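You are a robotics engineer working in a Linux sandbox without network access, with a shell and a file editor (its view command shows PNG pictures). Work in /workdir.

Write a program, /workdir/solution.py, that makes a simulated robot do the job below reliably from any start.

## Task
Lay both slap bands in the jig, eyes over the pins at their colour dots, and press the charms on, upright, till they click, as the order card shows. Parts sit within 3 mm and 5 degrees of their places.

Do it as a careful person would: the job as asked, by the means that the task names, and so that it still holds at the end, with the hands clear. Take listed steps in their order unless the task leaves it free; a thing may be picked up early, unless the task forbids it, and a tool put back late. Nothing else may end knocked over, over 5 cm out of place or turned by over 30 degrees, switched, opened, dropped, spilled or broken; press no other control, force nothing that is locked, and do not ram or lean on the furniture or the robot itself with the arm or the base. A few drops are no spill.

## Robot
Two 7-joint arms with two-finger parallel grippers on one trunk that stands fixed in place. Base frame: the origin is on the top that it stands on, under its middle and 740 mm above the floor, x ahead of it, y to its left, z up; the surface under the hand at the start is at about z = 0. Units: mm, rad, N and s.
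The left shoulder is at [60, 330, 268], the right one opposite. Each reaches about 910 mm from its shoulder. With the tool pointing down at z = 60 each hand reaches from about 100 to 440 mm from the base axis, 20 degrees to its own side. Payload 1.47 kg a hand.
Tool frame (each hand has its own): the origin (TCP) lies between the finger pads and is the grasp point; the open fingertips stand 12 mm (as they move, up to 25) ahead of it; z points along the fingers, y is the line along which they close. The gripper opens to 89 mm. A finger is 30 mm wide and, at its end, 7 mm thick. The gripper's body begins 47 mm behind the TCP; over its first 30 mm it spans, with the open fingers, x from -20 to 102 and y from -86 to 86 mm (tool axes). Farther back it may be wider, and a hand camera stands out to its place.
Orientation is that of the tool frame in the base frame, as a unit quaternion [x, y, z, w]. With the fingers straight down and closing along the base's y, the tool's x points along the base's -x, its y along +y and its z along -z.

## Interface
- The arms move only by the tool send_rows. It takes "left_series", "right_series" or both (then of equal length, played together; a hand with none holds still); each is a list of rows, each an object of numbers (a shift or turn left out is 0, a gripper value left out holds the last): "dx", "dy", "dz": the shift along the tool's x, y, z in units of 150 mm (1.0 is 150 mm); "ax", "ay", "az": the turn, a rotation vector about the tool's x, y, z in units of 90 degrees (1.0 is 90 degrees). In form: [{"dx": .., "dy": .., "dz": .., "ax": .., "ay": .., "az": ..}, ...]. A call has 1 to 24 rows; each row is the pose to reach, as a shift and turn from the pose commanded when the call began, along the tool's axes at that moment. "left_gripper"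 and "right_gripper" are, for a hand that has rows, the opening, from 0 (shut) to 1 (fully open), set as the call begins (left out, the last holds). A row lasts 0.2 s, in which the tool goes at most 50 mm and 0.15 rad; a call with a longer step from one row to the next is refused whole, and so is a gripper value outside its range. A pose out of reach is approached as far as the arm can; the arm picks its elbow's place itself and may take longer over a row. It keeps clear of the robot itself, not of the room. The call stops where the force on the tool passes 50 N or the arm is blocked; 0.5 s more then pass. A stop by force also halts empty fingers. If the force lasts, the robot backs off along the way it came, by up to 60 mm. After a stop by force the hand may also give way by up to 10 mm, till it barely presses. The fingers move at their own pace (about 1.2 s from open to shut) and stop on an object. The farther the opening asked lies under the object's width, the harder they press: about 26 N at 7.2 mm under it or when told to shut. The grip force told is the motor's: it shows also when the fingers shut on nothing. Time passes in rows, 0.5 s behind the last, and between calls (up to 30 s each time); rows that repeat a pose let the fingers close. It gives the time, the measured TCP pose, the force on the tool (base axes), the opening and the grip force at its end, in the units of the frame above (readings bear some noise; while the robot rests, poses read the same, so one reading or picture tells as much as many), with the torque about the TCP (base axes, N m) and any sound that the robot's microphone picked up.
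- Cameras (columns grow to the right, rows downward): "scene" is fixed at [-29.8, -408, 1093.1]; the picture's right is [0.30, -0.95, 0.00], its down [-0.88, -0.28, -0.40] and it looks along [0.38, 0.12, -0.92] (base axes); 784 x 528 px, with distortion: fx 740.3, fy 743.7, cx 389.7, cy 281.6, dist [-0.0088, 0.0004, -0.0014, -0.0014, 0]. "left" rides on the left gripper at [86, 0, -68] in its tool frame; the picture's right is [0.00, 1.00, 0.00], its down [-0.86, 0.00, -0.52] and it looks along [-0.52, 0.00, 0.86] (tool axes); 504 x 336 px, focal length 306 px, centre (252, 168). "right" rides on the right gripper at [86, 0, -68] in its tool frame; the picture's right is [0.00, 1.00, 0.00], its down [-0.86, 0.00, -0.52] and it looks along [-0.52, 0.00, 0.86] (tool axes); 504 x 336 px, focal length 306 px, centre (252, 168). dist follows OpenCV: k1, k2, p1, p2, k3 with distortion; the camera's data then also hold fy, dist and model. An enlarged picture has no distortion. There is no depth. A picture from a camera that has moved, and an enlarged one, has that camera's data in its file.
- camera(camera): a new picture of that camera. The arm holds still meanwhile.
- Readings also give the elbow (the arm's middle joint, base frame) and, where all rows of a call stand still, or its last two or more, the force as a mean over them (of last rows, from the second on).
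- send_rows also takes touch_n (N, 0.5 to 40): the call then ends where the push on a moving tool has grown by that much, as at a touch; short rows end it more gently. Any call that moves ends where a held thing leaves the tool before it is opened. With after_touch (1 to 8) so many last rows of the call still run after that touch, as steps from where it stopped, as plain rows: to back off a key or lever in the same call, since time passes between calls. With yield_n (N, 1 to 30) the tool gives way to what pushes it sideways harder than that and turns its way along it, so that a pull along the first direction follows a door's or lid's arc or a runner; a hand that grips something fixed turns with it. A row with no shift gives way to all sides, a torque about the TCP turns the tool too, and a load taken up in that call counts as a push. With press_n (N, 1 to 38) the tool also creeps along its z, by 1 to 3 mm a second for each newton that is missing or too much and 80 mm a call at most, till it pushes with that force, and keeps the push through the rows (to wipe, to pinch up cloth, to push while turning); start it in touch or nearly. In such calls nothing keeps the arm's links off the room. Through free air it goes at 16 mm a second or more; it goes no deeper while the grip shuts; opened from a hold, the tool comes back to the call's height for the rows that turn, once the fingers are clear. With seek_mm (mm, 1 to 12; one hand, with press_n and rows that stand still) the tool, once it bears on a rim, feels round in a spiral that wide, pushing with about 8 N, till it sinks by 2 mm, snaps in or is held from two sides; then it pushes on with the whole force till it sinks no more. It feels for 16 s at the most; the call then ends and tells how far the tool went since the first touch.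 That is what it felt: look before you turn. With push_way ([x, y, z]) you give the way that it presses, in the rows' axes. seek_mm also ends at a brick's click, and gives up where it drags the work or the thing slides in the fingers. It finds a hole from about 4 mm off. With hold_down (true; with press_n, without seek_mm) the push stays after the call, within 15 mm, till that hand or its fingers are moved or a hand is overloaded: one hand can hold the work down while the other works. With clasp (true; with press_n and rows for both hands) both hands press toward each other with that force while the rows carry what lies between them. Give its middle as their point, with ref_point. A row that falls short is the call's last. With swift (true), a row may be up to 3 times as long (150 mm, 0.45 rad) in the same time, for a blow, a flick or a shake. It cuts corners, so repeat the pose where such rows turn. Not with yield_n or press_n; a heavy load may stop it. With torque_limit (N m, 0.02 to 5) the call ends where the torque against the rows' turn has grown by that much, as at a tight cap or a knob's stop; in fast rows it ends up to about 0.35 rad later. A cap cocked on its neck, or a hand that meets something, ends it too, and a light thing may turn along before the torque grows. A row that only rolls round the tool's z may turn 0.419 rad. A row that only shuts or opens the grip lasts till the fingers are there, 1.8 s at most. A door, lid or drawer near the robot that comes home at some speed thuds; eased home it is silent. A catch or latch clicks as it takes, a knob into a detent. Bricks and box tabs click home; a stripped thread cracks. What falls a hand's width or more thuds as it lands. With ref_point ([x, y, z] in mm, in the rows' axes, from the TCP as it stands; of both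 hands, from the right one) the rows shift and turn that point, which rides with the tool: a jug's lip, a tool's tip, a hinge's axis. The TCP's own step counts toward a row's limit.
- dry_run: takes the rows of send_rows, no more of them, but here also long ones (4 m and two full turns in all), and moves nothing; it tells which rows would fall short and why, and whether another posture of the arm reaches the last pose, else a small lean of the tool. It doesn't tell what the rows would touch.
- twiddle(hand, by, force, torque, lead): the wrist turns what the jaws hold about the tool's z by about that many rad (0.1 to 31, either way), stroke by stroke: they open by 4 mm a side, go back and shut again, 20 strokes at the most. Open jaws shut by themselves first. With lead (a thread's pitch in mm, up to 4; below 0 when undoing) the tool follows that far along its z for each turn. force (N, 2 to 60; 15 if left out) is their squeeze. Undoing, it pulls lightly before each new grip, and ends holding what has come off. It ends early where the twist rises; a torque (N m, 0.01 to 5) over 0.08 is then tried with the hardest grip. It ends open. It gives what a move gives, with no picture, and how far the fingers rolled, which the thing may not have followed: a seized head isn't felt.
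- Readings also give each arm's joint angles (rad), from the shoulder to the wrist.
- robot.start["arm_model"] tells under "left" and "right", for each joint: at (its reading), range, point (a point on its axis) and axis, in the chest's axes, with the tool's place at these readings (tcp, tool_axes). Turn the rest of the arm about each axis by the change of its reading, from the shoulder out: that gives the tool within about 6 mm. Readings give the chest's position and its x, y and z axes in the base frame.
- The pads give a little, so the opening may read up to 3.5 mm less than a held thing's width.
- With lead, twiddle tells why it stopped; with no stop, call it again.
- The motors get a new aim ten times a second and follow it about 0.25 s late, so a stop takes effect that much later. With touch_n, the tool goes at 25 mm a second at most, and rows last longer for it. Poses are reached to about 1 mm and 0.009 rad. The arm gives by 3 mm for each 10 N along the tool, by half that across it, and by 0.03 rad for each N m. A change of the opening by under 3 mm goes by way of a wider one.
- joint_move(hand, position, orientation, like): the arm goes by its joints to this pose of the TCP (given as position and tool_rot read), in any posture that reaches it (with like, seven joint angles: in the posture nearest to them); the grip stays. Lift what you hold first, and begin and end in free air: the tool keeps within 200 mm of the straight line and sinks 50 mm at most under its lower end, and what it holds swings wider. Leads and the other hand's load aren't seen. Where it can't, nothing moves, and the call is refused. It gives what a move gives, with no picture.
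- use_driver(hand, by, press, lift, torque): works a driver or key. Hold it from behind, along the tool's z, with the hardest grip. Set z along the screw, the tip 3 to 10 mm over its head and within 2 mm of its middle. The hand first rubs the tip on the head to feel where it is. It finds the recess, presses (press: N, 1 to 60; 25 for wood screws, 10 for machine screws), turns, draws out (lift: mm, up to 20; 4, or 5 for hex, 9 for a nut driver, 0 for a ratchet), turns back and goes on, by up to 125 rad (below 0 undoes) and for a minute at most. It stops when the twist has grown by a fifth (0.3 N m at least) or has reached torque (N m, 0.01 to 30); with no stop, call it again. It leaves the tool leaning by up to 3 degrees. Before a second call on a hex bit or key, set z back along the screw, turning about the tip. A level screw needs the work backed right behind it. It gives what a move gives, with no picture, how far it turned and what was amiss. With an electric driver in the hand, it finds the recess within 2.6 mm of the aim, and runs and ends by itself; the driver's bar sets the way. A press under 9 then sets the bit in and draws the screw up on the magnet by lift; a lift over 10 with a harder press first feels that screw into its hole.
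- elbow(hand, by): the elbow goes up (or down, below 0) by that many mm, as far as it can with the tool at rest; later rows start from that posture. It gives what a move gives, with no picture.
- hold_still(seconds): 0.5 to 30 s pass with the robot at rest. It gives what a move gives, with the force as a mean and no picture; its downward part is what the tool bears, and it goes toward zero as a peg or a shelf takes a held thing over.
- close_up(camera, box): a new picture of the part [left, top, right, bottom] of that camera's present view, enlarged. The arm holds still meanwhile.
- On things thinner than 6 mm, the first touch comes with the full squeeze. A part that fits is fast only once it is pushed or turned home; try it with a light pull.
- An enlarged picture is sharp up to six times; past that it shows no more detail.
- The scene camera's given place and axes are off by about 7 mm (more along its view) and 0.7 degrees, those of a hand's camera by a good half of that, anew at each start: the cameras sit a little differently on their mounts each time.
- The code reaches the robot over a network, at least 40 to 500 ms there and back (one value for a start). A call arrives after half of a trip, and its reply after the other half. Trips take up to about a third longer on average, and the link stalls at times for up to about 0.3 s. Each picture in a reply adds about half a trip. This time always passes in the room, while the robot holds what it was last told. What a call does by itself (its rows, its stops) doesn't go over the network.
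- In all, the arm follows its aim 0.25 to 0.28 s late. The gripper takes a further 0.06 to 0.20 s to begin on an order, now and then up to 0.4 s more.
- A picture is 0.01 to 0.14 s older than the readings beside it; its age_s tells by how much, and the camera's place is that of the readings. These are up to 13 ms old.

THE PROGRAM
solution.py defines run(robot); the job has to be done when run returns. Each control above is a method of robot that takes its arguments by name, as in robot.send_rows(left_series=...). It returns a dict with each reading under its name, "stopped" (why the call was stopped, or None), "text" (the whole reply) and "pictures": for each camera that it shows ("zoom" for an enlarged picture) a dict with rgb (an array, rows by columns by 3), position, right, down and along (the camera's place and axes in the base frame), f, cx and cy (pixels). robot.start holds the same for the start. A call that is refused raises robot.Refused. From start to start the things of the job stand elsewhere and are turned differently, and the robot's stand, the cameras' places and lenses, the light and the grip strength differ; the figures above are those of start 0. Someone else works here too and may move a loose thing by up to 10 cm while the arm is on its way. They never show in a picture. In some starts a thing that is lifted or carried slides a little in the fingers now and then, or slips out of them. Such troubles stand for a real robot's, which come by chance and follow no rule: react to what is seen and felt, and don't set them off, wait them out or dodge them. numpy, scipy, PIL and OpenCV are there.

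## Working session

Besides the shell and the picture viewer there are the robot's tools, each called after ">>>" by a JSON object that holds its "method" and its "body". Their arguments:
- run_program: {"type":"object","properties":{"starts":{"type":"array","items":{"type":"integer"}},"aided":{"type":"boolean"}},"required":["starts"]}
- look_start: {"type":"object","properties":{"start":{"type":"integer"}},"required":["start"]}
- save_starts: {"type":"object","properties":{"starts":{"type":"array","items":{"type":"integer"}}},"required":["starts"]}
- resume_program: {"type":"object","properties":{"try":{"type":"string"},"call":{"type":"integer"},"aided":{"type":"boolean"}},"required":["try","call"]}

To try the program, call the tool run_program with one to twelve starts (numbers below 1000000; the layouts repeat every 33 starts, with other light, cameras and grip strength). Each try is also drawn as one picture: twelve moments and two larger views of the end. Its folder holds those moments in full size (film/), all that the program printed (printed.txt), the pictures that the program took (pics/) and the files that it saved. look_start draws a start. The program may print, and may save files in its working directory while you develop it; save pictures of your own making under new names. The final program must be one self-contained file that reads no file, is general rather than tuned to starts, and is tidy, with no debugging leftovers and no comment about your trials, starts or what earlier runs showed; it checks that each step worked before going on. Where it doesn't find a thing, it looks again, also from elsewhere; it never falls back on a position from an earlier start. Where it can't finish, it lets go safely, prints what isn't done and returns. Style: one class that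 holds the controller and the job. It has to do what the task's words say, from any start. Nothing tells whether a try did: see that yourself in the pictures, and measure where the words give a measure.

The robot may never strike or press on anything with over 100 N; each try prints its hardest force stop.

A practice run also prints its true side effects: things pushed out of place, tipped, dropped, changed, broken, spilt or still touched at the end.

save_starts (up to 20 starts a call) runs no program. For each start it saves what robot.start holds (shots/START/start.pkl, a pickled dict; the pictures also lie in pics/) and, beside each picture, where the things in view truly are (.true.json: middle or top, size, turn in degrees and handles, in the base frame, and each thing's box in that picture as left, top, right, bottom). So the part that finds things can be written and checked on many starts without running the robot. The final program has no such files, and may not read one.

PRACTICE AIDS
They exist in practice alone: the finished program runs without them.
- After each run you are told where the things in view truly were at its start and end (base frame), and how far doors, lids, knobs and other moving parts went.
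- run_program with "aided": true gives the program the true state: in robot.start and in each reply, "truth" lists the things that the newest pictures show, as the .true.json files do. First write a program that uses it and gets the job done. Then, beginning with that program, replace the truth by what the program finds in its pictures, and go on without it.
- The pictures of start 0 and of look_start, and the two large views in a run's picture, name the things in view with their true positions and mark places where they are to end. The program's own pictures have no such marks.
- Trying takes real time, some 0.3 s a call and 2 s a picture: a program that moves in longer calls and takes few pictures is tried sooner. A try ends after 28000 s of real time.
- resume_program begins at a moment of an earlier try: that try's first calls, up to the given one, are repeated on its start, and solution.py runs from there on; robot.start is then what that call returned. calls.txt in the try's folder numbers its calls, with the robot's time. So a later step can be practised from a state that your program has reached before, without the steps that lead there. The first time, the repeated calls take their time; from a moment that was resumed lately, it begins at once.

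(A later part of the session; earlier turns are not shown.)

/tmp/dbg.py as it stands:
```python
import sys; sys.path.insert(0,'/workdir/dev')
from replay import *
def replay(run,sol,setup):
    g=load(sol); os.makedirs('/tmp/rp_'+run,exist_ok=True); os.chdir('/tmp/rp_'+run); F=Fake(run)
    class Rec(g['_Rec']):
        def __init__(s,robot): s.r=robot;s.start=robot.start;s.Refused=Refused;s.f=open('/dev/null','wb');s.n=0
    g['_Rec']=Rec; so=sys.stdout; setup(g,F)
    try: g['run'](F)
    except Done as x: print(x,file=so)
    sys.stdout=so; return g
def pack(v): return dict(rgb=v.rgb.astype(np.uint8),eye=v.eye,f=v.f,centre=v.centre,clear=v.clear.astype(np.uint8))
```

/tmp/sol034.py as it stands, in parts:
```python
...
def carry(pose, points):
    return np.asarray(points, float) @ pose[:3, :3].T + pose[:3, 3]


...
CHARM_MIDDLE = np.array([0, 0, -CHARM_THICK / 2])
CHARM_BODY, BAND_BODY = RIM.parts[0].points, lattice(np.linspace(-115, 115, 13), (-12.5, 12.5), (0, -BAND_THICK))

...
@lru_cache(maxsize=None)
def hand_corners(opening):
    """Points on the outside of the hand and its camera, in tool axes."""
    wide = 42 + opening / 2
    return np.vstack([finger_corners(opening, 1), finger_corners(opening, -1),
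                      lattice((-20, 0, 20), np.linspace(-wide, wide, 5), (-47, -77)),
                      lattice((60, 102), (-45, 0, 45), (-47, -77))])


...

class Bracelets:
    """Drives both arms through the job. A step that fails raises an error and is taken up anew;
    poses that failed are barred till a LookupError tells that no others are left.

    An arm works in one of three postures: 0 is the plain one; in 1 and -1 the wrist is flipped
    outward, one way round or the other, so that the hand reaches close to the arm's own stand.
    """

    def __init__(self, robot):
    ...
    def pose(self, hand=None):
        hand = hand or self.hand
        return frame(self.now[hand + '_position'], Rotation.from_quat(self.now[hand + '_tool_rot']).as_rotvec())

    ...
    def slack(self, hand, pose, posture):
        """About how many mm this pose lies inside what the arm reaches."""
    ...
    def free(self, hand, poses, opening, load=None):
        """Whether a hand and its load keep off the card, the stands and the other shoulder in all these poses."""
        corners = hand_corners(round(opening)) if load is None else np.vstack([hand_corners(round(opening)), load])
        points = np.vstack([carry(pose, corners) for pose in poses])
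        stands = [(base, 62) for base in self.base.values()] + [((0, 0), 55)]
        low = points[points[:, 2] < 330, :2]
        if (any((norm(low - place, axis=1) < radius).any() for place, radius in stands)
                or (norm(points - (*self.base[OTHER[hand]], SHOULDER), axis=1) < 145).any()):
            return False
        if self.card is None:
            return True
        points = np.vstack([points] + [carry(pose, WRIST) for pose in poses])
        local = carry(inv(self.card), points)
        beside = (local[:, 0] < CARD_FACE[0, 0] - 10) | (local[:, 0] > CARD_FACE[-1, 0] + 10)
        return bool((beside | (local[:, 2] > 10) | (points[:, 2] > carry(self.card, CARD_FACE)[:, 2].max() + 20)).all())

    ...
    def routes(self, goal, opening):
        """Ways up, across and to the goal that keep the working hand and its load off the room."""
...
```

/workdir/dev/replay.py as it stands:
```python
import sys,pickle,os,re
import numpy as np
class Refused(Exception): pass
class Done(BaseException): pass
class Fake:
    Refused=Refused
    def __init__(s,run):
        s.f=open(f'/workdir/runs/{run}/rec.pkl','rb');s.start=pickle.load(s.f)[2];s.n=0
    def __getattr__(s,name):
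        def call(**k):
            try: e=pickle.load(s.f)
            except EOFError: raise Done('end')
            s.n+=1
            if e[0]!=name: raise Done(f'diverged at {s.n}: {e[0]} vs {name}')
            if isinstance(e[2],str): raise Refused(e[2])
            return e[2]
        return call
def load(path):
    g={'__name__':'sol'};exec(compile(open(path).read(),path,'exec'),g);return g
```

>>> {"method": "run_program", "body": {"starts": [236,237,238,239,240,241,242,243,244,245,246,248]}}

```text
start 236: the program ran to its end; ended at 942 s after 616 calls; force stops 0; side effects: none; picture: runs/034_start236/film.png
truly, at the start (base frame, mm): band jig middle [303.0, -150.0, 14.0], turned -90.0 degrees; slap band middle [119.0, 20.0, 18.0], turned -93.0 degrees; slap band middle [175.0, -382.0, 18.0], turned -86.0 degrees; heart charm middle [242.0, -575.0, 5.0], turned -6.0 degrees; letter m charm middle [488.0, 317.0, 5.0], turned 107.0 degrees; letter a charm middle [548.0, -506.0, 5.0], turned -152.0 degrees; letter m charm middle [487.0, 211.0, 5.0], turned -86.0 degrees; letter n charm middle [449.0, -4.0, 5.0], turned -170.0 degrees; heart charm middle [504.0, -395.0, 5.0], turned 62.0 degrees; star charm middle [293.0, 157.0, 12.0], turned -50.0 degrees; letter b charm middle [237.0, -642.0, 5.0], turned 91.0 degrees; letter r charm middle [437.0, 103.0, 5.0], turned 26.0 degrees; letter a charm middle [293.0, -439.0, 12.0], turned -119.0 degrees; letter v charm middle [314.0, 212.0, 12.0], turned -68.0 degrees; letter o charm middle [310.0, -384.0, 12.0], turned -43.0 degrees; star charm middle [214.0, 28.0, 5.0], turned 17.0 degrees
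truly, at the end (base frame, mm): band jig middle [303.0, -150.0, 14.0], turned -90.0 degrees; slap band middle [340.0, -150.0, 22.0], turned -90.0 degrees; slap band middle [268.0, -150.0, 22.0], turned -90.0 degrees; heart charm middle [340.0, -242.0, 28.0], turned -90.0 degrees; letter m charm middle [340.0, -158.0, 28.0], turned -90.0 degrees; letter a charm middle [340.0, -130.0, 28.0], turned -90.0 degrees; letter m charm middle [340.0, -102.0, 28.0], turned -90.0 degrees; letter a charm middle [268.0, -158.0, 28.0], turned -91.0 degrees; letter n charm middle [340.0, -214.0, 28.0], turned 90.0 degrees; heart charm middle [340.0, -74.0, 28.0], turned -89.0 degrees; star charm middle [268.0, -242.0, 28.0], turned -90.0 degrees; letter b charm middle [268.0, -102.0, 28.0], turned -90.0 degrees; letter r charm middle [268.0, -130.0, 28.0], turned -89.0 degrees; letter a charm middle [340.0, -186.0, 28.0], turned -91.0 degrees; letter v charm middle [268.0, -186.0, 28.0], turned -91.0 degrees; letter o charm middle [268.0, -214.0, 28.0], turned -90.0 degrees

Both bands are laid and all charms are on.
real 1191 sim 941.3

start 237: the program ran to its end; ended at 803 s after 646 calls; force stops 0; side effects: none; picture: runs/034_start237/film.png
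truly, at the start (base frame, mm): band jig middle [340.0, 250.0, 14.0], turned 180.0 degrees; slap band middle [184.0, 514.0, 18.0], turned -73.0 degrees; slap band middle [112.0, 1.0, 18.0], turned -88.0 degrees; heart charm middle [383.0, -243.0, 5.0], turned -124.0 degrees; letter m charm middle [398.0, 589.0, 12.0], turned 34.0 degrees; letter a charm middle [518.0, -84.0, 5.0], turned -60.0 degrees; letter m charm middle [514.0, 597.0, 5.0], turned 31.0 degrees; letter a charm middle [291.0, -108.0, 10.0], turned -43.0 degrees; letter n charm middle [481.0, 378.0, 5.0], turned 173.0 degrees; heart charm middle [379.0, 1.0, 12.0], turned -56.0 degrees; star charm middle [320.0, 439.0, 12.0], turned -63.0 degrees; letter b charm middle [326.0, -152.0, 12.0], turned -129.0 degrees; letter r charm middle [458.0, 460.0, 5.0], turned 80.0 degrees; letter a charm middle [310.0, -50.0, 12.0], turned -30.0 degrees; letter v charm middle [307.0, 500.0, 12.0], turned -53.0 degrees; letter o charm middle [291.0, -3.0, 10.0], turned -81.0 degrees
truly, at the end (base frame, mm): band jig middle [328.0, 248.0, 14.0], turned -178.0 degrees; slap band middle [329.0, 212.0, 22.0], turned -178.0 degrees; slap band middle [327.0, 283.0, 22.0], turned -178.0 degrees; heart charm middle [237.0, 208.0, 28.0], turned -178.0 degrees; letter m charm middle [321.0, 211.0, 28.0], turned -178.0 degrees; letter a charm middle [319.0, 283.0, 28.0], turned -177.0 degrees; letter m charm middle [377.0, 213.0, 28.0], turned -178.0 degrees; letter a charm middle [293.0, 210.0, 28.0], turned -178.0 degrees; letter n charm middle [265.0, 209.0, 28.0], turned 2.0 degrees; heart charm middle [405.0, 214.0, 28.0], turned -178.0 degrees; star charm middle [403.0, 286.0, 28.0], turned -34.0 degrees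; letter b charm middle [375.0, 285.0, 28.0], turned -178.0 degrees; letter r charm middle [347.0, 284.0, 28.0], turned -178.0 degrees; letter a charm middle [349.0, 212.0, 28.0], turned -179.0 degrees; letter v charm middle [291.0, 282.0, 28.0], turned -178.0 degrees; letter o charm middle [263.0, 281.0, 28.0], turned 0.0 degrees
Setback: the thing slipped out of the fingers
Setback: the thing is not in the fingers
Setback: the thing is not in the fingers
Both bands are laid and all charms are on.
real 1152 sim 803.1

start 238: the program ran to its end; ended at 930 s after 727 calls; force stops 0; side effects: ws pink on the floor; picture: runs/034_start238/film.png
truly, at the start (base frame, mm): band jig middle [283.0, -216.0, 14.0], turned -162.0 degrees; slap band middle [205.0, 64.0, 18.0], turned -105.0 degrees; slap band middle [138.0, -541.0, 18.0], turned -70.0 degrees; heart charm middle [406.0, -644.0, 12.0], turned 132.0 degrees; letter m charm middle [481.0, 83.0, 5.0], turned -97.0 degrees; letter a charm middle [381.0, -601.0, 12.0], turned -30.0 degrees; letter m charm middle [401.0, 145.0, 12.0], turned 120.0 degrees; letter a charm middle [290.0, -613.0, 9.0], turned -120.0 degrees; letter n charm middle [455.0, -5.0, 5.0], turned 46.0 degrees; heart charm middle [472.0, -430.0, 5.0], turned 8.0 degrees; star charm middle [325.0, 50.0, 12.0], turned -59.0 degrees; letter b charm middle [249.0, -552.0, 5.0], turned -9.0 degrees; letter r charm middle [522.0, 27.0, 5.0], turned 36.0 degrees; letter a charm middle [325.0, -550.0, 12.0], turned -68.0 degrees; letter v charm middle [326.0, 102.0, 12.0], turned -64.0 degrees; letter o charm middle [339.0, -488.0, 12.0], turned -134.0 degrees
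truly, at the end (base frame, mm): band jig middle [283.0, -216.0, 14.0], turned -162.0 degrees; slap band middle [271.0, -181.0, 22.0], turned -162.0 degrees; heart charm middle [406.0, -644.0, 12.0], turned 132.0 degrees; letter m charm middle [481.0, 83.0, 5.0], turned -97.0 degrees; letter a charm middle [381.0, -601.0, 12.0], turned -30.0 degrees; letter m charm middle [401.0, 145.0, 12.0], turned 120.0 degrees; letter a charm middle [290.0, -613.0, 9.0], turned -120.0 degrees; letter n charm middle [455.0, -5.0, 5.0], turned 46.0 degrees; heart charm middle [472.0, -430.0, 5.0], turned 8.0 degrees; star charm middle [344.0, -158.0, 28.0], turned -90.0 degrees; letter b charm middle [317.0, -167.0, 28.0], turned -162.0 degrees; letter r charm middle [290.0, -175.0, 28.0], turned -161.0 degrees; letter a charm middle [264.0, -184.0, 28.0], turned -163.0 degrees; letter v charm middle [237.0, -192.0, 28.0], turned -162.0 degrees; letter o charm middle [210.0, -201.0, 28.0], turned 15.0 degrees; star charm middle [184.0, -210.0, 28.0], turned -19.0 degrees
xt pose
Setback: no way to the next pose
Setback: no way to the next pose
Setback: the thing slipped out of the fingers
Setback: the thing is not in the fingers
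Setback: a band was not found
Setback: a band was not found
Setback: a band was not found
Setback: a band was not found
Setback: a band was not found
Setback: a band was not found
Setback: a band was not found
Setback: a band was not found
Not done: band 1, charm 1 of band 1, charm 2 of band 1, charm 3 of band 1, charm 4 of band 1, charm 5 of band 1, charm 6 of band 1, charm 7 of band 1
real 1225 sim 930.4

start 239: the program ran to its end; ended at 700 s after 619 calls; force stops 0; side effects: none; picture: runs/034_start239/film.png
truly, at the start (base frame, mm): band jig middle [303.0, 226.0, 14.0], turned -179.0 degrees; slap band middle [172.0, 459.0, 18.0], turned -83.0 degrees; slap band middle [141.0, -15.0, 18.0], turned -72.0 degrees; heart charm middle [544.0, -184.0, 5.0], turned 9.0 degrees; letter m charm middle [366.0, 674.0, 12.0], turned -180.0 degrees; letter a charm middle [522.0, -11.0, 5.0], turned 38.0 degrees; letter m charm middle [435.0, 577.0, 5.0], turned 98.0 degrees; letter a charm middle [355.0, -151.0, 12.0], turned -151.0 degrees; letter n charm middle [441.0, 376.0, 5.0], turned -50.0 degrees; heart charm middle [442.0, -7.0, 5.0], turned -125.0 degrees; star charm middle [291.0, 526.0, 10.0], turned 169.0 degrees; letter b charm middle [225.0, -155.0, 5.0], turned -178.0 degrees; letter r charm middle [449.0, 486.0, 5.0], turned -145.0 degrees; letter a charm middle [282.0, -34.0, 5.0], turned 45.0 degrees; letter v charm middle [326.0, 602.0, 12.0], turned -64.0 degrees; letter o charm middle [307.0, 34.0, 12.0], turned 172.0 degrees
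truly, at the end (base frame, mm): band jig middle [303.0, 226.0, 14.0], turned -179.0 degrees; slap band middle [304.0, 189.0, 22.0], turned -179.0 degrees; slap band middle [302.0, 261.0, 22.0], turned -179.0 degrees; heart charm middle [380.0, 190.0, 28.0], turned 180.0 degrees; letter m charm middle [352.0, 190.0, 28.0], turned -179.0 degrees; letter a charm middle [268.0, 189.0, 28.0], turned -179.0 degrees; letter m charm middle [296.0, 189.0, 28.0], turned -180.0 degrees; letter a charm middle [324.0, 190.0, 28.0], turned -180.0 degrees; letter n charm middle [240.0, 189.0, 28.0], turned -179.0 degrees; heart charm middle [212.0, 189.0, 28.0], turned -179.0 degrees; star charm middle [378.0, 262.0, 28.0], turned -35.0 degrees; letter b charm middle [350.0, 262.0, 28.0], turned -179.0 degrees; letter r charm middle [322.0, 262.0, 28.0], turned -180.0 degrees; letter a charm middle [294.0, 261.0, 28.0], turned -178.0 degrees; letter v charm middle [266.0, 261.0, 28.0], turned 180.0 degrees; letter o charm middle [238.0, 261.0, 28.0], turned -179.0 degrees

Both bands are laid and all charms are on.
real 1040 sim 700.0

start 240: the program ran to its end; ended at 611 s after 584 calls; force stops 0; side effects: none; picture: runs/034_start240/film.png
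truly, at the start (base frame, mm): band jig middle [303.0, -150.0, 14.0], turned -90.0 degrees; slap band middle [214.0, 166.0, 18.0], turned -87.0 degrees; slap band middle [225.0, -472.0, 18.0], turned -93.0 degrees; letter m charm middle [535.0, 252.0, 5.0], turned 144.0 degrees; letter a charm middle [469.0, -535.0, 12.0], turned -1.0 degrees; letter m charm middle [357.0, 207.0, 12.0], turned -130.0 degrees; letter a charm middle [297.0, -496.0, 5.0], turned -110.0 degrees; letter n charm middle [485.0, -62.0, 5.0], turned -70.0 degrees; heart charm middle [492.0, -415.0, 12.0], turned 66.0 degrees; star charm middle [310.0, 141.0, 12.0], turned -87.0 degrees; letter b charm middle [447.0, -600.0, 9.0], turned 40.0 degrees; letter r charm middle [520.0, 77.0, 5.0], turned 46.0 degrees; letter a charm middle [421.0, -471.0, 12.0], turned -57.0 degrees; letter v charm middle [303.0, 208.0, 12.0], turned -64.0 degrees; letter o charm middle [412.0, -420.0, 12.0], turned -35.0 degrees; star charm middle [285.0, 96.0, 12.0], turned -159.0 degrees
truly, at the end (base frame, mm): band jig middle [303.0, -150.0, 14.0], turned -90.0 degrees; slap band middle [339.0, -151.0, 22.0], turned -90.0 degrees; slap band middle [267.0, -150.0, 22.0], turned -90.0 degrees; heart charm middle [339.0, -243.0, 28.0], turned -90.0 degrees; letter m charm middle [339.0, -159.0, 28.0], turned -89.0 degrees; letter a charm middle [267.0, -158.0, 28.0], turned -90.0 degrees; letter m charm middle [339.0, -103.0, 28.0], turned -90.0 degrees; letter a charm middle [339.0, -131.0, 28.0], turned -89.0 degrees; letter n charm middle [339.0, -215.0, 28.0], turned -90.0 degrees; heart charm middle [339.0, -75.0, 28.0], turned -90.0 degrees; star charm middle [267.0, -242.0, 28.0], turned -90.0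 degrees; letter b charm middle [267.0, -102.0, 28.0], turned -90.0 degrees; letter r charm middle [267.0, -130.0, 28.0], turned -90.0 degrees; letter a charm middle [339.0, -187.0, 28.0], turned -89.0 degrees; letter v charm middle [267.0, -186.0, 28.0], turned -91.0 degrees; letter o charm middle [267.0, -214.0, 28.0], turned 89.0 degrees

Both bands are laid and all charms are on.
real 949 sim 611.4

start 241: the program ran to its end; ended at 630 s after 585 calls; force stops 0; side effects: none; picture: runs/034_start241/film.png
truly, at the start (base frame, mm): band jig middle [324.0, -178.0, 14.0], turned 164.0 degrees; slap band middle [164.0, 80.0, 18.0], turned -119.0 degrees; slap band middle [194.0, -435.0, 18.0], turned -106.0 degrees; heart charm middle [563.0, -513.0, 5.0], turned 91.0 degrees; letter m charm middle [524.0, 312.0, 5.0], turned 103.0 degrees; letter a charm middle [372.0, -513.0, 12.0], turned -25.0 degrees; letter m charm middle [419.0, 167.0, 12.0], turned -126.0 degrees; letter a charm middle [317.0, -517.0, 12.0], turned -67.0 degrees; letter n charm middle [407.0, 5.0, 12.0], turned -112.0 degrees; heart charm middle [361.0, -411.0, 12.0], turned -51.0 degrees; star charm middle [342.0, 101.0, 12.0], turned -53.0 degrees; letter b charm middle [480.0, -664.0, 5.0], turned 149.0 degrees; letter r charm middle [399.0, 118.0, 12.0], turned -127.0 degrees; letter a charm middle [326.0, -473.0, 12.0], turned 155.0 degrees; letter v charm middle [301.0, 140.0, 9.0], turned -122.0 degrees; letter o charm middle [308.0, -415.0, 12.0], turned -40.0 degrees
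truly, at the end (base frame, mm): band jig middle [324.0, -178.0, 14.0], turned 164.0 degrees; slap band middle [315.0, -213.0, 22.0], turned 164.0 degrees; slap band middle [335.0, -143.0, 22.0], turned 164.0 degrees; heart charm middle [226.0, -187.0, 28.0], turned 165.0 degrees; letter m charm middle [307.0, -210.0, 28.0], turned 164.0 degrees; letter a charm middle [327.0, -141.0, 28.0], turned 165.0 degrees; letter m charm middle [361.0, -226.0, 28.0], turned 164.0 degrees; letter a charm middle [280.0, -203.0, 28.0], turned 164.0 degrees; letter n charm middle [253.0, -195.0, 28.0], turned 165.0 degrees; heart charm middle [388.0, -233.0, 28.0], turned 164.0 degrees; star charm middle [246.0, -118.0, 28.0], turned -52.0 degrees; letter b charm middle [381.0, -157.0, 28.0], turned 164.0 degrees; letter r charm middle [354.0, -149.0, 28.0], turned 164.0 degrees; letter a charm middle [334.0, -218.0, 28.0], turned 164.0 degrees; letter v charm middle [300.0, -133.0, 28.0], turned 163.0 degrees; letter o charm middle [273.0, -125.0, 28.0], turned -15.0 degrees

Both bands are laid and all charms are on.
real 950 sim 629.6

start 242: the program ran to its end; ended at 841 s after 682 calls; force stops 0; side effects: none; picture: runs/034_start242/film.png
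truly, at the start (base frame, mm): band jig middle [303.0, -250.0, 14.0], turned -90.0 degrees; slap band middle [146.0, -23.0, 18.0], turned -110.0 degrees; slap band middle [134.0, -531.0, 18.0], turned -110.0 degrees; heart charm middle [455.0, -719.0, 5.0], turned 61.0 degrees; letter m charm middle [577.0, 70.0, 5.0], turned 154.0 degrees; letter a charm middle [362.0, -608.0, 12.0], turned -32.0 degrees; letter m charm middle [507.0, 55.0, 5.0], turned 76.0 degrees; letter a charm middle [285.0, -594.0, 12.0], turned 17.0 degrees; letter n charm middle [442.0, -109.0, 5.0], turned 94.0 degrees; heart charm middle [432.0, -377.0, 5.0], turned -132.0 degrees; star charm middle [312.0, 52.0, 12.0], turned 30.0 degrees; letter b charm middle [292.0, -646.0, 12.0], turned -25.0 degrees; letter r charm middle [512.0, 97.0, 5.0], turned 94.0 degrees; letter a charm middle [300.0, -522.0, 12.0], turned -173.0 degrees; letter v charm middle [345.0, 137.0, 12.0], turned -178.0 degrees; letter o charm middle [252.0, -477.0, 5.0], turned 148.0 degrees
truly, at the end (base frame, mm): band jig middle [303.0, -250.0, 14.0], turned -90.0 degrees; slap band middle [339.0, -251.0, 22.0], turned -90.0 degrees; slap band middle [267.0, -251.0, 22.0], turned -90.0 degrees; heart charm middle [339.0, -175.0, 28.0], turned -90.0 degrees; letter m charm middle [339.0, -203.0, 28.0], turned -89.0 degrees; letter a charm middle [267.0, -259.0, 28.0], turned -89.0 degrees; letter m charm middle [339.0, -259.0, 28.0], turned -90.0 degrees; letter a charm middle [339.0, -287.0, 28.0], turned -91.0 degrees; letter n charm middle [339.0, -315.0, 28.0], turned 90.0 degrees; heart charm middle [340.0, -343.0, 28.0], turned -90.0 degrees; star charm middle [267.0, -175.0, 28.0], turned -18.0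 degrees; letter b charm middle [267.0, -203.0, 28.0], turned -89.0 degrees; letter r charm middle [267.0, -231.0, 28.0], turned -89.0 degrees; letter a charm middle [339.0, -231.0, 28.0], turned -91.0 degrees; letter v charm middle [267.0, -287.0, 28.0], turned -89.0 degrees; letter o charm middle [267.0, -315.0, 28.0], turned -89.0 degrees
Setback: the thing slipped out of the fingers
Both bands are laid and all charms are on.
real 1219 sim 840.6

start 243: the program ran to its end; ended at 755 s after 668 calls; force stops 0; side effects: none; picture: runs/034_start243/film.png
truly, at the start (base frame, mm): band jig middle [303.0, -250.0, 14.0], turned -90.0 degrees; slap band middle [180.0, 30.0, 18.0], turned -108.0 degrees; slap band middle [141.0, -526.0, 18.0], turned -116.0 degrees; heart charm middle [478.0, -561.0, 5.0], turned 149.0 degrees; letter m charm middle [453.0, 161.0, 12.0], turned 26.0 degrees; letter a charm middle [523.0, -525.0, 5.0], turned 95.0 degrees; letter m charm middle [490.0, 126.0, 12.0], turned -80.0 degrees; letter a charm middle [297.0, -615.0, 12.0], turned -159.0 degrees; letter n charm middle [468.0, -115.0, 5.0], turned -20.0 degrees; heart charm middle [366.0, -520.0, 12.0], turned -60.0 degrees; star charm middle [370.0, 54.0, 9.0], turned 90.0 degrees; letter b charm middle [196.0, -719.0, 5.0], turned -116.0 degrees; letter r charm middle [484.0, 44.0, 12.0], turned -88.0 degrees; letter a charm middle [309.0, -568.0, 12.0], turned -72.0 degrees; letter v charm middle [386.0, 137.0, 9.0], turned 89.0 degrees; letter o charm middle [239.0, -540.0, 5.0], turned -53.0 degrees
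truly, at the end (base frame, mm): band jig middle [303.0, -250.0, 14.0], turned -90.0 degrees; slap band middle [339.0, -251.0, 22.0], turned -90.0 degrees; slap band middle [267.0, -250.0, 22.0], turned -90.0 degrees; heart charm middle [339.0, -343.0, 28.0], turned -90.0 degrees; letter m charm middle [339.0, -259.0, 28.0], turned -90.0 degrees; letter a charm middle [339.0, -231.0, 28.0], turned -91.0 degrees; letter m charm middle [339.0, -203.0, 28.0], turned -90.0 degrees; letter a charm middle [267.0, -258.0, 28.0], turned -91.0 degrees; letter n charm middle [339.0, -315.0, 28.0], turned -90.0 degrees; heart charm middle [339.0, -175.0, 28.0], turned -90.0 degrees; star charm middle [267.0, -174.0, 28.0], turned -18.0 degrees; letter b charm middle [267.0, -202.0, 28.0], turned -90.0 degrees; letter r charm middle [267.0, -230.0, 28.0], turned -90.0 degrees; letter a charm middle [339.0, -287.0, 28.0], turned -89.0 degrees; letter v charm middle [267.0, -286.0, 28.0], turned -90.0 degrees; letter o charm middle [267.0, -314.0, 28.0], turned -90.0 degrees
Setback: the thing is not in the fingers
Setback: the thing slipped out of the fingers
Both bands are laid and all charms are on.
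real 1096 sim 754.6

start 244: the program ran to its end; ended at 956 s after 751 calls; force stops 0; side effects: none; picture: runs/034_start244/film.png
truly, at the start (base frame, mm): band jig middle [289.0, 278.0, 14.0], turned 173.0 degrees; slap band middle [153.0, 518.0, 18.0], turned -81.0 degrees; slap band middle [110.0, 2.0, 18.0], turned -74.0 degrees; heart charm middle [406.0, -197.0, 10.0], turned 48.0 degrees; letter m charm middle [483.0, 743.0, 5.0], turned 173.0 degrees; letter a charm middle [476.0, -92.0, 5.0], turned -149.0 degrees; letter m charm middle [493.0, 521.0, 5.0], turned -30.0 degrees; letter a charm middle [282.0, -104.0, 10.0], turned 131.0 degrees; letter n charm middle [454.0, 464.0, 5.0], turned -63.0 degrees; heart charm middle [400.0, -21.0, 12.0], turned 90.0 degrees; star charm middle [349.0, 546.0, 12.0], turned 86.0 degrees; letter b charm middle [296.0, -204.0, 10.0], turned -87.0 degrees; letter r charm middle [445.0, 508.0, 5.0], turned 159.0 degrees; letter a charm middle [316.0, -75.0, 12.0], turned -67.0 degrees; letter v charm middle [291.0, 733.0, 5.0], turned 144.0 degrees; letter o charm middle [349.0, -28.0, 12.0], turned 145.0 degrees
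truly, at the end (base frame, mm): band jig middle [289.0, 278.0, 14.0], turned 173.0 degrees; slap band middle [285.0, 242.0, 22.0], turned 173.0 degrees; slap band middle [294.0, 314.0, 22.0], turned 173.0 degrees; heart charm middle [360.0, 233.0, 28.0], turned 174.0 degrees; letter m charm middle [333.0, 237.0, 28.0], turned 173.0 degrees; letter a charm middle [286.0, 314.0, 28.0], turned 174.0 degrees; letter m charm middle [277.0, 243.0, 28.0], turned 173.0 degrees; letter a charm middle [305.0, 240.0, 28.0], turned 173.0 degrees; letter n charm middle [221.0, 250.0, 28.0], turned 173.0 degrees; star charm middle [369.0, 305.0, 28.0], turned 29.0 degrees; letter b charm middle [341.0, 308.0, 28.0], turned 173.0 degrees; letter r charm middle [313.0, 311.0, 28.0], turned 174.0 degrees; letter a charm middle [249.0, 246.0, 28.0], turned 172.0 degrees; letter v charm middle [258.0, 318.0, 28.0], turned 174.0 degrees; letter o charm middle [230.0, 321.0, 28.0], turned 174.0 degrees; star charm middle [202.0, 324.0, 28.0], turned -42.0 degrees
Setback: the fingers came down on something
Both bands are laid and all charms are on.
real 1265 sim 955.5

start 245: the program ran to its end; ended at 982 s after 758 calls; force stops 0; side effects: none; picture: runs/034_start245/film.png
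truly, at the start (base frame, mm): band jig middle [274.0, -243.0, 14.0], turned -171.0 degrees; slap band middle [147.0, -16.0, 18.0], turned -84.0 degrees; slap band middle [119.0, -529.0, 18.0], turned -62.0 degrees; heart charm middle [460.0, -584.0, 5.0], turned -40.0 degrees; letter m charm middle [559.0, 125.0, 5.0], turned 95.0 degrees; letter a charm middle [383.0, -601.0, 12.0], turned -159.0 degrees; letter m charm middle [379.0, 220.0, 12.0], turned -160.0 degrees; letter a charm middle [312.0, -587.0, 12.0], turned -78.0 degrees; letter n charm middle [373.0, -80.0, 5.0], turned -112.0 degrees; heart charm middle [473.0, -539.0, 5.0], turned -77.0 degrees; star charm middle [346.0, 128.0, 12.0], turned -32.0 degrees; letter b charm middle [362.0, -714.0, 5.0], turned -42.0 degrees; letter r charm middle [481.0, 72.0, 5.0], turned -91.0 degrees; letter a charm middle [317.0, -537.0, 12.0], turned -74.0 degrees; letter v charm middle [321.0, 169.0, 12.0], turned 66.0 degrees; letter o charm middle [325.0, -465.0, 12.0], turned 120.0 degrees
truly, at the end (base frame, mm): band jig middle [273.0, -244.0, 14.0], turned -171.0 degrees; slap band middle [557.0, 245.0, 2.0], turned -10.0 degrees; slap band middle [268.0, -208.0, 22.0], turned -171.0 degrees; heart charm middle [460.0, -584.0, 5.0], turned -40.0 degrees; letter m charm middle [559.0, 125.0, 5.0], turned 95.0 degrees; letter a charm middle [383.0, -601.0, 12.0], turned -159.0 degrees; letter m charm middle [379.0, 220.0, 12.0], turned -160.0 degrees; letter a charm middle [312.0, -587.0, 12.0], turned -78.0 degrees; letter n charm middle [373.0, -80.0, 5.0], turned -112.0 degrees; heart charm middle [473.0, -539.0, 5.0], turned -77.0 degrees; star charm middle [343.0, -196.0, 28.0], turned -27.0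 degrees; letter b charm middle [316.0, -201.0, 28.0], turned -170.0 degrees; letter r charm middle [288.0, -205.0, 28.0], turned -171.0 degrees; letter a charm middle [260.0, -209.0, 28.0], turned -171.0 degrees; letter v charm middle [233.0, -213.0, 28.0], turned -170.0 degrees; letter o charm middle [205.0, -217.0, 28.0], turned -170.0 degrees
pose
Setback: no way to the next pose
Setback: no way to the next pose
Setback: no way to the next pose
Setback: no way to the next pose
Setback: no way to the next pose
Setback: no way to the next pose
Setback: no way to the next pose
Setback: no way to the next pose
Setback: no way to the next pose
Setback: no way to the next pose
Setback: no way to the next pose
Setback: no way to the next pose
Not done: band 1, charm 1 of band 1, charm 2 of band 1, charm 3 of band 1, charm 4 of band 1, charm 5 of band 1, charm 6 of band 1, charm 7 of band 1
real 1244 sim 981.8

start 246: the program ran to its end; ended at 1242 s after 957 calls; force stops 0; side effects: none; picture: runs/034_start246/film.png
truly, at the start (base frame, mm): band jig middle [302.0, 220.0, 14.0], turned -163.0 degrees; slap band middle [213.0, 502.0, 18.0], turned -95.0 degrees; slap band middle [168.0, -48.0, 18.0], turned -113.0 degrees; heart charm middle [506.0, -226.0, 5.0], turned 159.0 degrees; letter m charm middle [304.0, 662.0, 5.0], turned 175.0 degrees; letter a charm middle [440.0, -79.0, 5.0], turned -144.0 degrees; letter m charm middle [407.0, 533.0, 12.0], turned -2.0 degrees; letter a charm middle [345.0, -102.0, 12.0], turned -61.0 degrees; letter n charm middle [475.0, 376.0, 5.0], turned 28.0 degrees; heart charm middle [377.0, 8.0, 12.0], turned -45.0 degrees; star charm middle [325.0, 500.0, 12.0], turned -59.0 degrees; letter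 b charm middle [259.0, -276.0, 5.0], turned 40.0 degrees; letter r charm middle [479.0, 477.0, 5.0], turned 115.0 degrees; letter a charm middle [334.0, -53.0, 12.0], turned -57.0 degrees; letter v charm middle [289.0, 569.0, 9.0], turned 118.0 degrees; letter o charm middle [284.0, -34.0, 5.0], turned 134.0 degrees
truly, at the end (base frame, mm): band jig middle [302.0, 221.0, 14.0], turned -164.0 degrees; slap band middle [312.0, 187.0, 22.0], turned -164.0 degrees; slap band middle [292.0, 256.0, 22.0], turned -164.0 degrees; heart charm middle [224.0, 161.0, 28.0], turned -162.0 degrees; letter m charm middle [359.0, 200.0, 28.0], turned -163.0 degrees; letter a charm middle [284.0, 253.0, 28.0], turned -165.0 degrees; letter m charm middle [305.0, 185.0, 28.0], turned -164.0 degrees; letter a charm middle [278.0, 177.0, 28.0], turned -164.0 degrees; letter n charm middle [251.0, 169.0, 28.0], turned 17.0 degrees; heart charm middle [385.0, 208.0, 28.0], turned -165.0 degrees; star charm middle [365.0, 277.0, 28.0], turned -92.0 degrees; letter b charm middle [338.0, 269.0, 28.0], turned -163.0 degrees; letter r charm middle [311.0, 261.0, 28.0], turned -163.0 degrees; letter a charm middle [332.0, 192.0, 28.0], turned -165.0 degrees; letter v charm middle [257.0, 246.0, 28.0], turned -164.0 degrees; letter o charm middle [230.0, 238.0, 28.0], turned -164.0 degrees
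etback: the fingers came down on something
Setback: the fingers came down on something
Setback: the fingers came down on something
Setback: the charm has turned in the fingers
Setback: the fingers came down on something
Setback: the fingers came down on something
Setback: the fingers came down on something
Setback: the fingers came down on something
Setback: no hand can take this charm to its stud
Both bands are laid and all charms are on.
real 1604 sim 1241.6

start 248: the program ran to its end; ended at 737 s after 647 calls; force stops 0; side effects: none; picture: runs/034_start248/film.png
truly, at the start (base frame, mm): band jig middle [329.0, 234.0, 14.0], turned 1.0 degrees; slap band middle [115.0, 508.0, 18.0], turned -75.0 degrees; heart charm middle [496.0, -212.0, 5.0], turned -158.0 degrees; letter m charm middle [491.0, 658.0, 5.0], turned 43.0 degrees; letter a charm middle [379.0, -166.0, 12.0], turned -140.0 degrees; letter m charm middle [459.0, 586.0, 5.0], turned 107.0 degrees; letter n charm middle [455.0, 494.0, 5.0], turned -30.0 degrees; heart charm middle [434.0, 14.0, 5.0], turned -5.0 degrees; star charm middle [301.0, 518.0, 12.0], turned -59.0 degrees; letter b charm middle [468.0, -100.0, 5.0], turned -132.0 degrees; letter r charm middle [401.0, 621.0, 9.0], turned 171.0 degrees; letter v charm middle [221.0, 640.0, 5.0], turned -150.0 degrees; letter o charm middle [309.0, 7.0, 12.0], turned -86.0 degrees; star charm middle [334.0, 476.0, 12.0], turned -75.0 degrees; letter p charm middle [373.0, 492.0, 12.0], turned -34.0 degrees; letter e charm middle [380.0, 51.0, 12.0], turned -54.0 degrees
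truly, at the end (base frame, mm): band jig middle [329.0, 234.0, 14.0], turned 1.0 degrees; slap band middle [328.0, 270.0, 22.0], turned 1.0 degrees; slap band middle [329.0, 199.0, 22.0], turned 1.0 degrees; heart charm middle [420.0, 272.0, 28.0], turned 0.0 degrees; letter m charm middle [336.0, 270.0, 28.0], turned 1.0 degrees; letter m charm middle [280.0, 269.0, 28.0], turned 1.0 degrees; letter n charm middle [392.0, 271.0, 28.0], turned -180.0 degrees; heart charm middle [252.0, 269.0, 28.0], turned 0.0 degrees; star charm middle [421.0, 201.0, 28.0], turned -143.0 degrees; letter b charm middle [281.0, 198.0, 28.0], turned 2.0 degrees; letter r charm middle [309.0, 198.0, 28.0], turned 1.0 degrees; letter o charm middle [393.0, 200.0, 28.0], turned 2.0 degrees; star charm middle [253.0, 197.0, 28.0], turned -143.0 degrees; bead dish middle [308.0, 816.0, 20.0], turned -90.0 degrees; band rest middle [115.0, 508.0, 8.0], turned -75.0 degrees; bead dish middle [328.0, -634.0, 20.0], turned -90.0 degrees
Setback: the thing slipped out of the fingers
Setback: the fingers came down on something
Setback: the thing slipped out of the fingers
Both bands are laid and all charms are on.
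real 1057 sim 737.4
```

```bash
cd /workdir; f(){ sed -n "$2,$3p" runs/034_start$1/log.txt | grep -v "  fit \| refit\|pic " | cut -c1-${4:-200}; echo ...; }; grep -n "Setback\|While" runs/034_start238/log.txt | head -12 | cut -c1-100; n=$(grep -n "find_band [0-9]" runs/034_start238/log.txt | head -1 | cut -d: -f1); f 238 $n $((n+75)) 215
```

```text
74:Setback: no way to the next pose
91:Setback: no way to the next pose
108:Setback: no way to the next pose
124:Setback: the thing slipped out of the fingers
136:Setback: no way to the next pose
153:Setback: no way to the next pose
170:Setback: no way to the next pose
186:Setback: the thing slipped out of the fingers
467:Setback: the thing is not in the fingers
626:Setback: a band was not found
650:Setback: a band was not found
678:Setback: a band was not found
   find_band 204.3 63.8 19.4 y-104.43 t0.4 cpu0.4
#78 t105.9 hover/travel L14 [203.0, 64.2, 121.2] F[0.7, 0.1, 0.1] w35.9 {'gripper': 0.4} 
#80 t107.7 lay_band/take L4 [204.4, 63.9, 51.6] F[-0.2, -0.5, -0.3] w35.9 {'gripper': 0.4} 
#81 t109.6 lay_band/take L6 [204.9, 64.4, 39.1] F[-0.1, 0.8, 0.2] w35.9 {'touch_n': 5.0} 
#82 t111.6 take/grip L1 [204.9, 64.4, 39.0] F[0.1, 0.0, 0.5] w24.7 {'gripper': 0.19} 
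#84 t115.5 travel/take_posture L15 [296.8, 496.3, 220.7] F[-0.3, 0.4, 0.0] w24.7  
#85 t117.3 JOINT seat_band/travel/take_posture left like[-0.6, -0.3, -0.0, 2.4, 0.0, 0.9, -1.6] got[-0.6, -0.6, -0.0, 2.6, -0.0, 1.2, -1.5] 
Setback: no way to the next pose
#87 t120.3 set_down/travel L10 [401.6, 269.8, 47.7] F[-1.0, -0.4, -0.8] w24.7  
#88 t122.8 put_aside/set_down L9 [401.9, 270.0, 26.0] F[0.5, 0.8, -1.2] w24.7 {'touch_n': 3.0} 
#89 t124.1 let_go/grip L1 [402.0, 269.8, 25.2] F[0.0, 0.0, -0.4] w35.6 {'gripper': 0.4} 
#90 t125.6 set_down/let_go L4 [401.7, 269.9, 45.4] F[-0.6, 0.2, -0.4] w35.6  
#91 t127.0 recover/rise L3 [402.2, 270.1, 100.5] F[0.1, -0.5, 0.0] w35.6  
#93 t130.9 find_band/look_down_on L14 [416.4, 275.8, 247.6] F[0.0, 0.1, 0.0] w88.7 {'gripper': 1.0} 
   find_band 402.1 269.9 2.7 y-69.73 t2.2 cpu0.4
#96 t135.2 hover/travel L14 [401.4, 269.2, 120.1] F[0.3, 0.4, 0.3] w35.3 {'gripper': 0.4} 
#98 t137.0 lay_band/take L4 [402.1, 269.6, 38.3] F[0.3, -0.5, 0.5] w35.3 {'gripper': 0.4} 
#99 t139.4 lay_band/take L6 [402.3, 270.0, 24.6] F[-0.5, -0.2, 1.4] w36.2 {'touch_n': 5.0} ["stopped in row 6 (left hand): the force on the tool changed by as much as was asked; the commanded pose now lies on the ro
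#100 t141.2 take/grip L1 [402.5, 269.9, 25.2] F[-0.8, -0.1, 3.9] w24.8 {'gripper': 0.19} 
#102 t144.4 travel/take_posture L11 [295.7, 496.3, 219.8] F[-0.6, 0.0, -0.5] w24.8  
#103 t145.8 JOINT seat_band/travel/take_posture left like[-0.6, -0.3, -0.0, 2.4, 0.0, 0.9, -1.6] got[-0.6, -0.6, -0.0, 2.6, -0.0, 1.2, -1.5] 
Setback: no way to the next pose
#105 t148.8 set_down/travel L10 [400.0, 269.2, 47.2] F[-0.3, 0.2, -0.6] w24.8  
#106 t151.3 put_aside/set_down L9 [403.2, 270.1, 26.1] F[0.7, 0.7, -0.2] w24.8 {'touch_n': 3.0} 
#107 t152.6 let_go/grip L1 [403.4, 269.9, 26.0] F[0.6, -0.7, 0.9] w36.1 {'gripper': 0.4} 
#108 t154.1 set_down/let_go L4 [403.4, 269.6, 45.2] F[0.6, -0.8, -0.4] w36.1  
#109 t155.5 recover/rise L3 [403.3, 269.7, 100.4] F[-0.1, -0.2, 0.1] w36.1  
#111 t159.4 find_band/look_down_on L14 [418.7, 277.1, 247.8] F[0.0, -0.2, -0.4] w88.9 {'gripper': 1.0} 
   find_band 402.9 270.0 3.2 y-69.65 t1.8 cpu0.3
#114 t163.5 hover/travel L14 [402.5, 270.3, 119.4] F[-0.1, 0.3, 0.5] w35.8 {'gripper': 0.4} 
#116 t165.4 lay_band/take L4 [401.4, 269.7, 38.6] F[-0.1, -0.1, -1.1] w35.8 {'gripper': 0.4} 
#117 t167.3 lay_band/take L6 [402.7, 270.1, 25.1] F[0.6, 0.0, 0.4] w35.8 {'touch_n': 5.0} 
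#118 t169.1 take/grip L1 [402.7, 270.1, 25.2] F[0.3, 0.0, 0.9] w24.7 {'gripper': 0.19} 
#120 t172.2 travel/take_posture L11 [297.5, 496.6, 219.3] F[-0.4, -0.3, -0.7] w24.7  
#121 t173.6 JOINT seat_band/travel/take_posture left like[-0.6, -0.3, -0.0, 2.4, 0.0, 0.9, -1.6] got[-0.6, -0.6, -0.0, 2.6, -0.0, 1.2, -1.5] 
Setback: no way to the next pose
#123 t176.6 set_down/travel L10 [402.3, 269.2, 48.0] F[0.0, 0.6, -0.9] w24.7  
#124 t179.2 put_aside/set_down L9 [401.7, 270.9, 25.9] F[-0.4, 0.1, 0.2] w24.7 {'touch_n': 3.0} 
#125 t180.5 let_go/grip L1 [401.6, 270.8, 25.9] F[-0.5, -0.8, 1.0] w36.0 {'gripper': 0.4} 
#126 t182.0 set_down/let_go L4 [402.1, 270.1, 46.2] F[-0.1, 0.1, 0.0] w36.0  
#127 t183.3 recover/rise L3 [401.8, 270.0, 101.0] F[0.0, -0.1, -0.5] w36.0  
#129 t187.2 find_band/look_down_on L14 [416.5, 275.4, 247.4] F[-0.6, 0.0, 0.4] w88.7 {'gripper': 1.0} 
   find_band 402.0 270.5 2.5 y-69.64 t1.0 cpu0.4
#132 t191.4 hover/travel L14 [402.0, 270.8, 120.0] F[0.0, 0.2, -0.6] w34.9 {'gripper': 0.4} 
#134 t193.3 lay_band/take L4 [400.7, 269.7, 38.0] F[0.1, 0.7, -0.2] w34.9 {'gripper': 0.4} 
#135 t195.2 lay_band/take L6 [401.2, 270.8, 24.5] F[-0.4, 0.1, 1.0] w35.5 {'touch_n': 5.0} 
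#136 t197.0 take/grip L1 [401.3, 270.7, 25.4] F[0.5, -0.6, -0.4] w24.7 {'gripper': 0.19} 
#138 t199.2 travel/take_posture L11 [372.3, 335.4, 122.2] F[-0.4, -0.4, 0.1] w16.8  ['stopped in row 7 (left hand): the held thing left the tool; the commanded pose is now the measured one']
Setback: the thing slipped out of the fingers
#140 t203.1 find_band/look_down_on L14 [386.3, 343.2, 247.4] F[0.5, 0.3, 0.2] w88.8 {'gripper': 1.0} 
   find_band 404.3 270.9 2.4 y-70.11 t1.5 cpu0.3
#143 t207.0 hover/travel L13 [404.6, 271.0, 120.3] F[0.6, -0.4, -0.3] w35.8 {'gripper': 0.4} 
#145 t208.8 lay_band/take L4 [402.4, 271.6, 38.4] F[-0.3, 0.5, 0.6] w35.8 {'gripper': 0.4} 
#146 t211.0 lay_band/take L6 [403.2, 271.0, 24.4] F[0.1, 0.0, 0.3] w35.8 {'touch_n': 5.0} ["stopped in row 6 (left hand): the force on the tool changed by as much as was asked; the commanded pose now lies on the row
#147 t212.8 take/grip L1 [403.6, 271.1, 25.2] F[-1.1, 0.3, 2.6] w24.9 {'gripper': 0.19} 
#149 t216.2 travel/take_posture L11 [297.0, 495.7, 221.7] F[0.3, 0.1, -0.7] w24.9  
#150 t217.7 JOINT seat_band/travel/take_posture left like[-0.6, -0.3, -0.0, 2.4, 0.0, 0.9, -1.6] got[-0.6, -0.6, -0.0, 2.6, -0.0, 1.2, -1.5] 
Setback: no way to the next pose
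#152 t220.6 set_down/travel L10 [402.1, 268.7, 49.1] F[0.2, -0.4, 0.1] w24.9  
#153 t223.1 put_aside/set_down L9 [401.6, 269.6, 25.8] F[-0.4, 0.6, -0.3] w24.9 {'touch_n': 3.0} 
#154 t224.4 let_go/grip L1 [401.5, 269.5, 25.8] F[0.0, -0.1, 0.9] w36.0 {'gripper': 0.4} 
#155 t226.0 set_down/let_go L4 [401.6, 269.8, 45.9] F[0.7, 0.3, 0.1] w36.0  
...
```

```bash
cd /workdir; f(){ sed -n "$2,$3p" runs/034_start$1/log.txt | grep -v "  fit \| refit\|pic " | cut -c1-${4:-200}; echo ...; }; f 238 180 190 215; grep -n "check_band\|find_band [0-9]\|Setback" runs/034_start238/log.txt | grep -v "look_down\|fit " | sed -n 14,30p | cut -c1-120;  cat > /tmp/d34.py <<'EOF'
from dbg import *
import sys,pickle
so=sys.stdout
def setup(g,F):
    B=g['Bracelets'];old=B.travel;np=g['np'];carry=g['carry'];norm=g['norm']
    def travel(self,goal,*a,**k):
        if self.held and len(self.held.points)==len(g['BAND_BODY']) and not list(self.routes(goal,25)):
            load=carry(self.held.grasp,self.held.points)
            print('goal',self.hand,g['_six'](goal),'slack',self.slack(self.hand,goal,0),'from',g['_six'](self.pose()),'jig',g['_six'](self.jig),file=so)
            for nm,pts in (('hand',g['hand_corners'](25)),('load',load)):
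                p=carry(goal,pts)
                print(nm,'shoulder',norm(p-(*self.base[g['OTHER'][self.hand]],268),axis=1).min(),'stands',[norm(p[:,:2]-b,axis=1).min() for b in list(self.base.values())+[(0,0)]],file=so)
            import os;so.flush();os._exit(0)
        return old(self,goal,*a,**k)
    B.travel=travel
replay(sys.argv[1],'/tmp/sol034.py',setup)
EOF
cd /tmp; (python3 d34.py 034_start238 2>&1 | tail -4 > o1.txt &  python3 d34.py 034_start245 2>&1 | tail -4 > o2.txt; wait); cat o1.txt o2.txt | cut -c1-250
```

```text
#199 t293.1 lay_band/take L4 [400.7, 269.9, 38.1] F[0.1, -0.2, 0.0] w35.5 {'gripper': 0.4} 
#200 t295.0 lay_band/take L6 [401.3, 272.1, 24.6] F[0.6, 1.0, 1.0] w35.5 {'touch_n': 5.0} 
#201 t297.0 take/grip L1 [401.7, 271.8, 25.3] F[-0.9, -0.7, 3.4] w24.6 {'gripper': 0.19} 
#203 t299.8 travel/take_posture L11 [334.4, 424.1, 175.2] F[-0.3, -0.5, 1.2] w17.1  ['heard: thud, thud', 'stopped in row 10 (left hand): the held thing left the tool; the commanded pose is now the measured one']
Setback: the thing slipped out of the fingers
#205 t303.7 find_band/look_down_on L14 [344.4, 435.2, 247.2] F[0.1, -0.1, 1.0] w88.4 {'gripper': 1.0} 
#208 t309.0 use/park L20 [156.7, 663.4, 288.8] F[0.8, -0.2, -0.7] w88.4  
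#209 t310.9 use/park L6 [110.4, 719.9, 299.3] F[-0.2, -0.4, -0.2] w88.4  
...
170:Setback: no way to the next pose
178:   find_band 401.5 270.8 3.0 y-69.85 t1.0 cpu0.3
186:Setback: the thing slipped out of the fingers
193:   find_band 137.9 -540.4 18.7 y-69.89 t1.1 cpu0.4
229:   check_band True cpu0.2
467:Setback: the thing is not in the fingers
626:Setback: a band was not found
650:Setback: a band was not found
678:Setback: a band was not found
702:Setback: a band was not found
730:Setback: a band was not found
754:Setback: a band was not found
782:Setback: a band was not found
806:Setback: a band was not found
819:#718 pic check_band/measure_on_stud right [304, 87, 430, 171]
828:#719 pic check_band/measure_on_stud right [263, 87, 389, 171]
837:#720 pic check_band/measure_on_stud right [221, 87, 347, 171]
goal left 235.3 -231.1 113.1 y-161.72 t0.1 slack 16.632700966634843 from 204.9 64.4 39.0 y-104.54 t0.1 jig 282.8 -215.5 20.0 y-161.77 t0.0
hand shoulder 123.3387146625541 stands [np.float64(533.2713755761001), np.float64(95.71768459317296), np.float64(252.95833661338216)]
load shoulder 195.19227551211176 stands [np.float64(575.4202201786469), np.float64(86.58194082277812), np.float64(282.99835446744805)]
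goal left 272.8 -243.3 113.2 y-170.61 t0.1 slack 44.52371580832326 from 148.1 -16.6 39.2 y-83.84 t0.1 jig 274.0 -243.2 20.0 y-170.86 t0.0
hand shoulder 144.83474644922362 stands [np.float64(554.1755712568013), np.float64(122.11969623409696), np.float64(271.2071580100554)]
load shoulder 210.42966745088725 stands [np.float64(587.3859868935532), np.float64(116.8573700863193), np.float64(295.2095248723575)]
```

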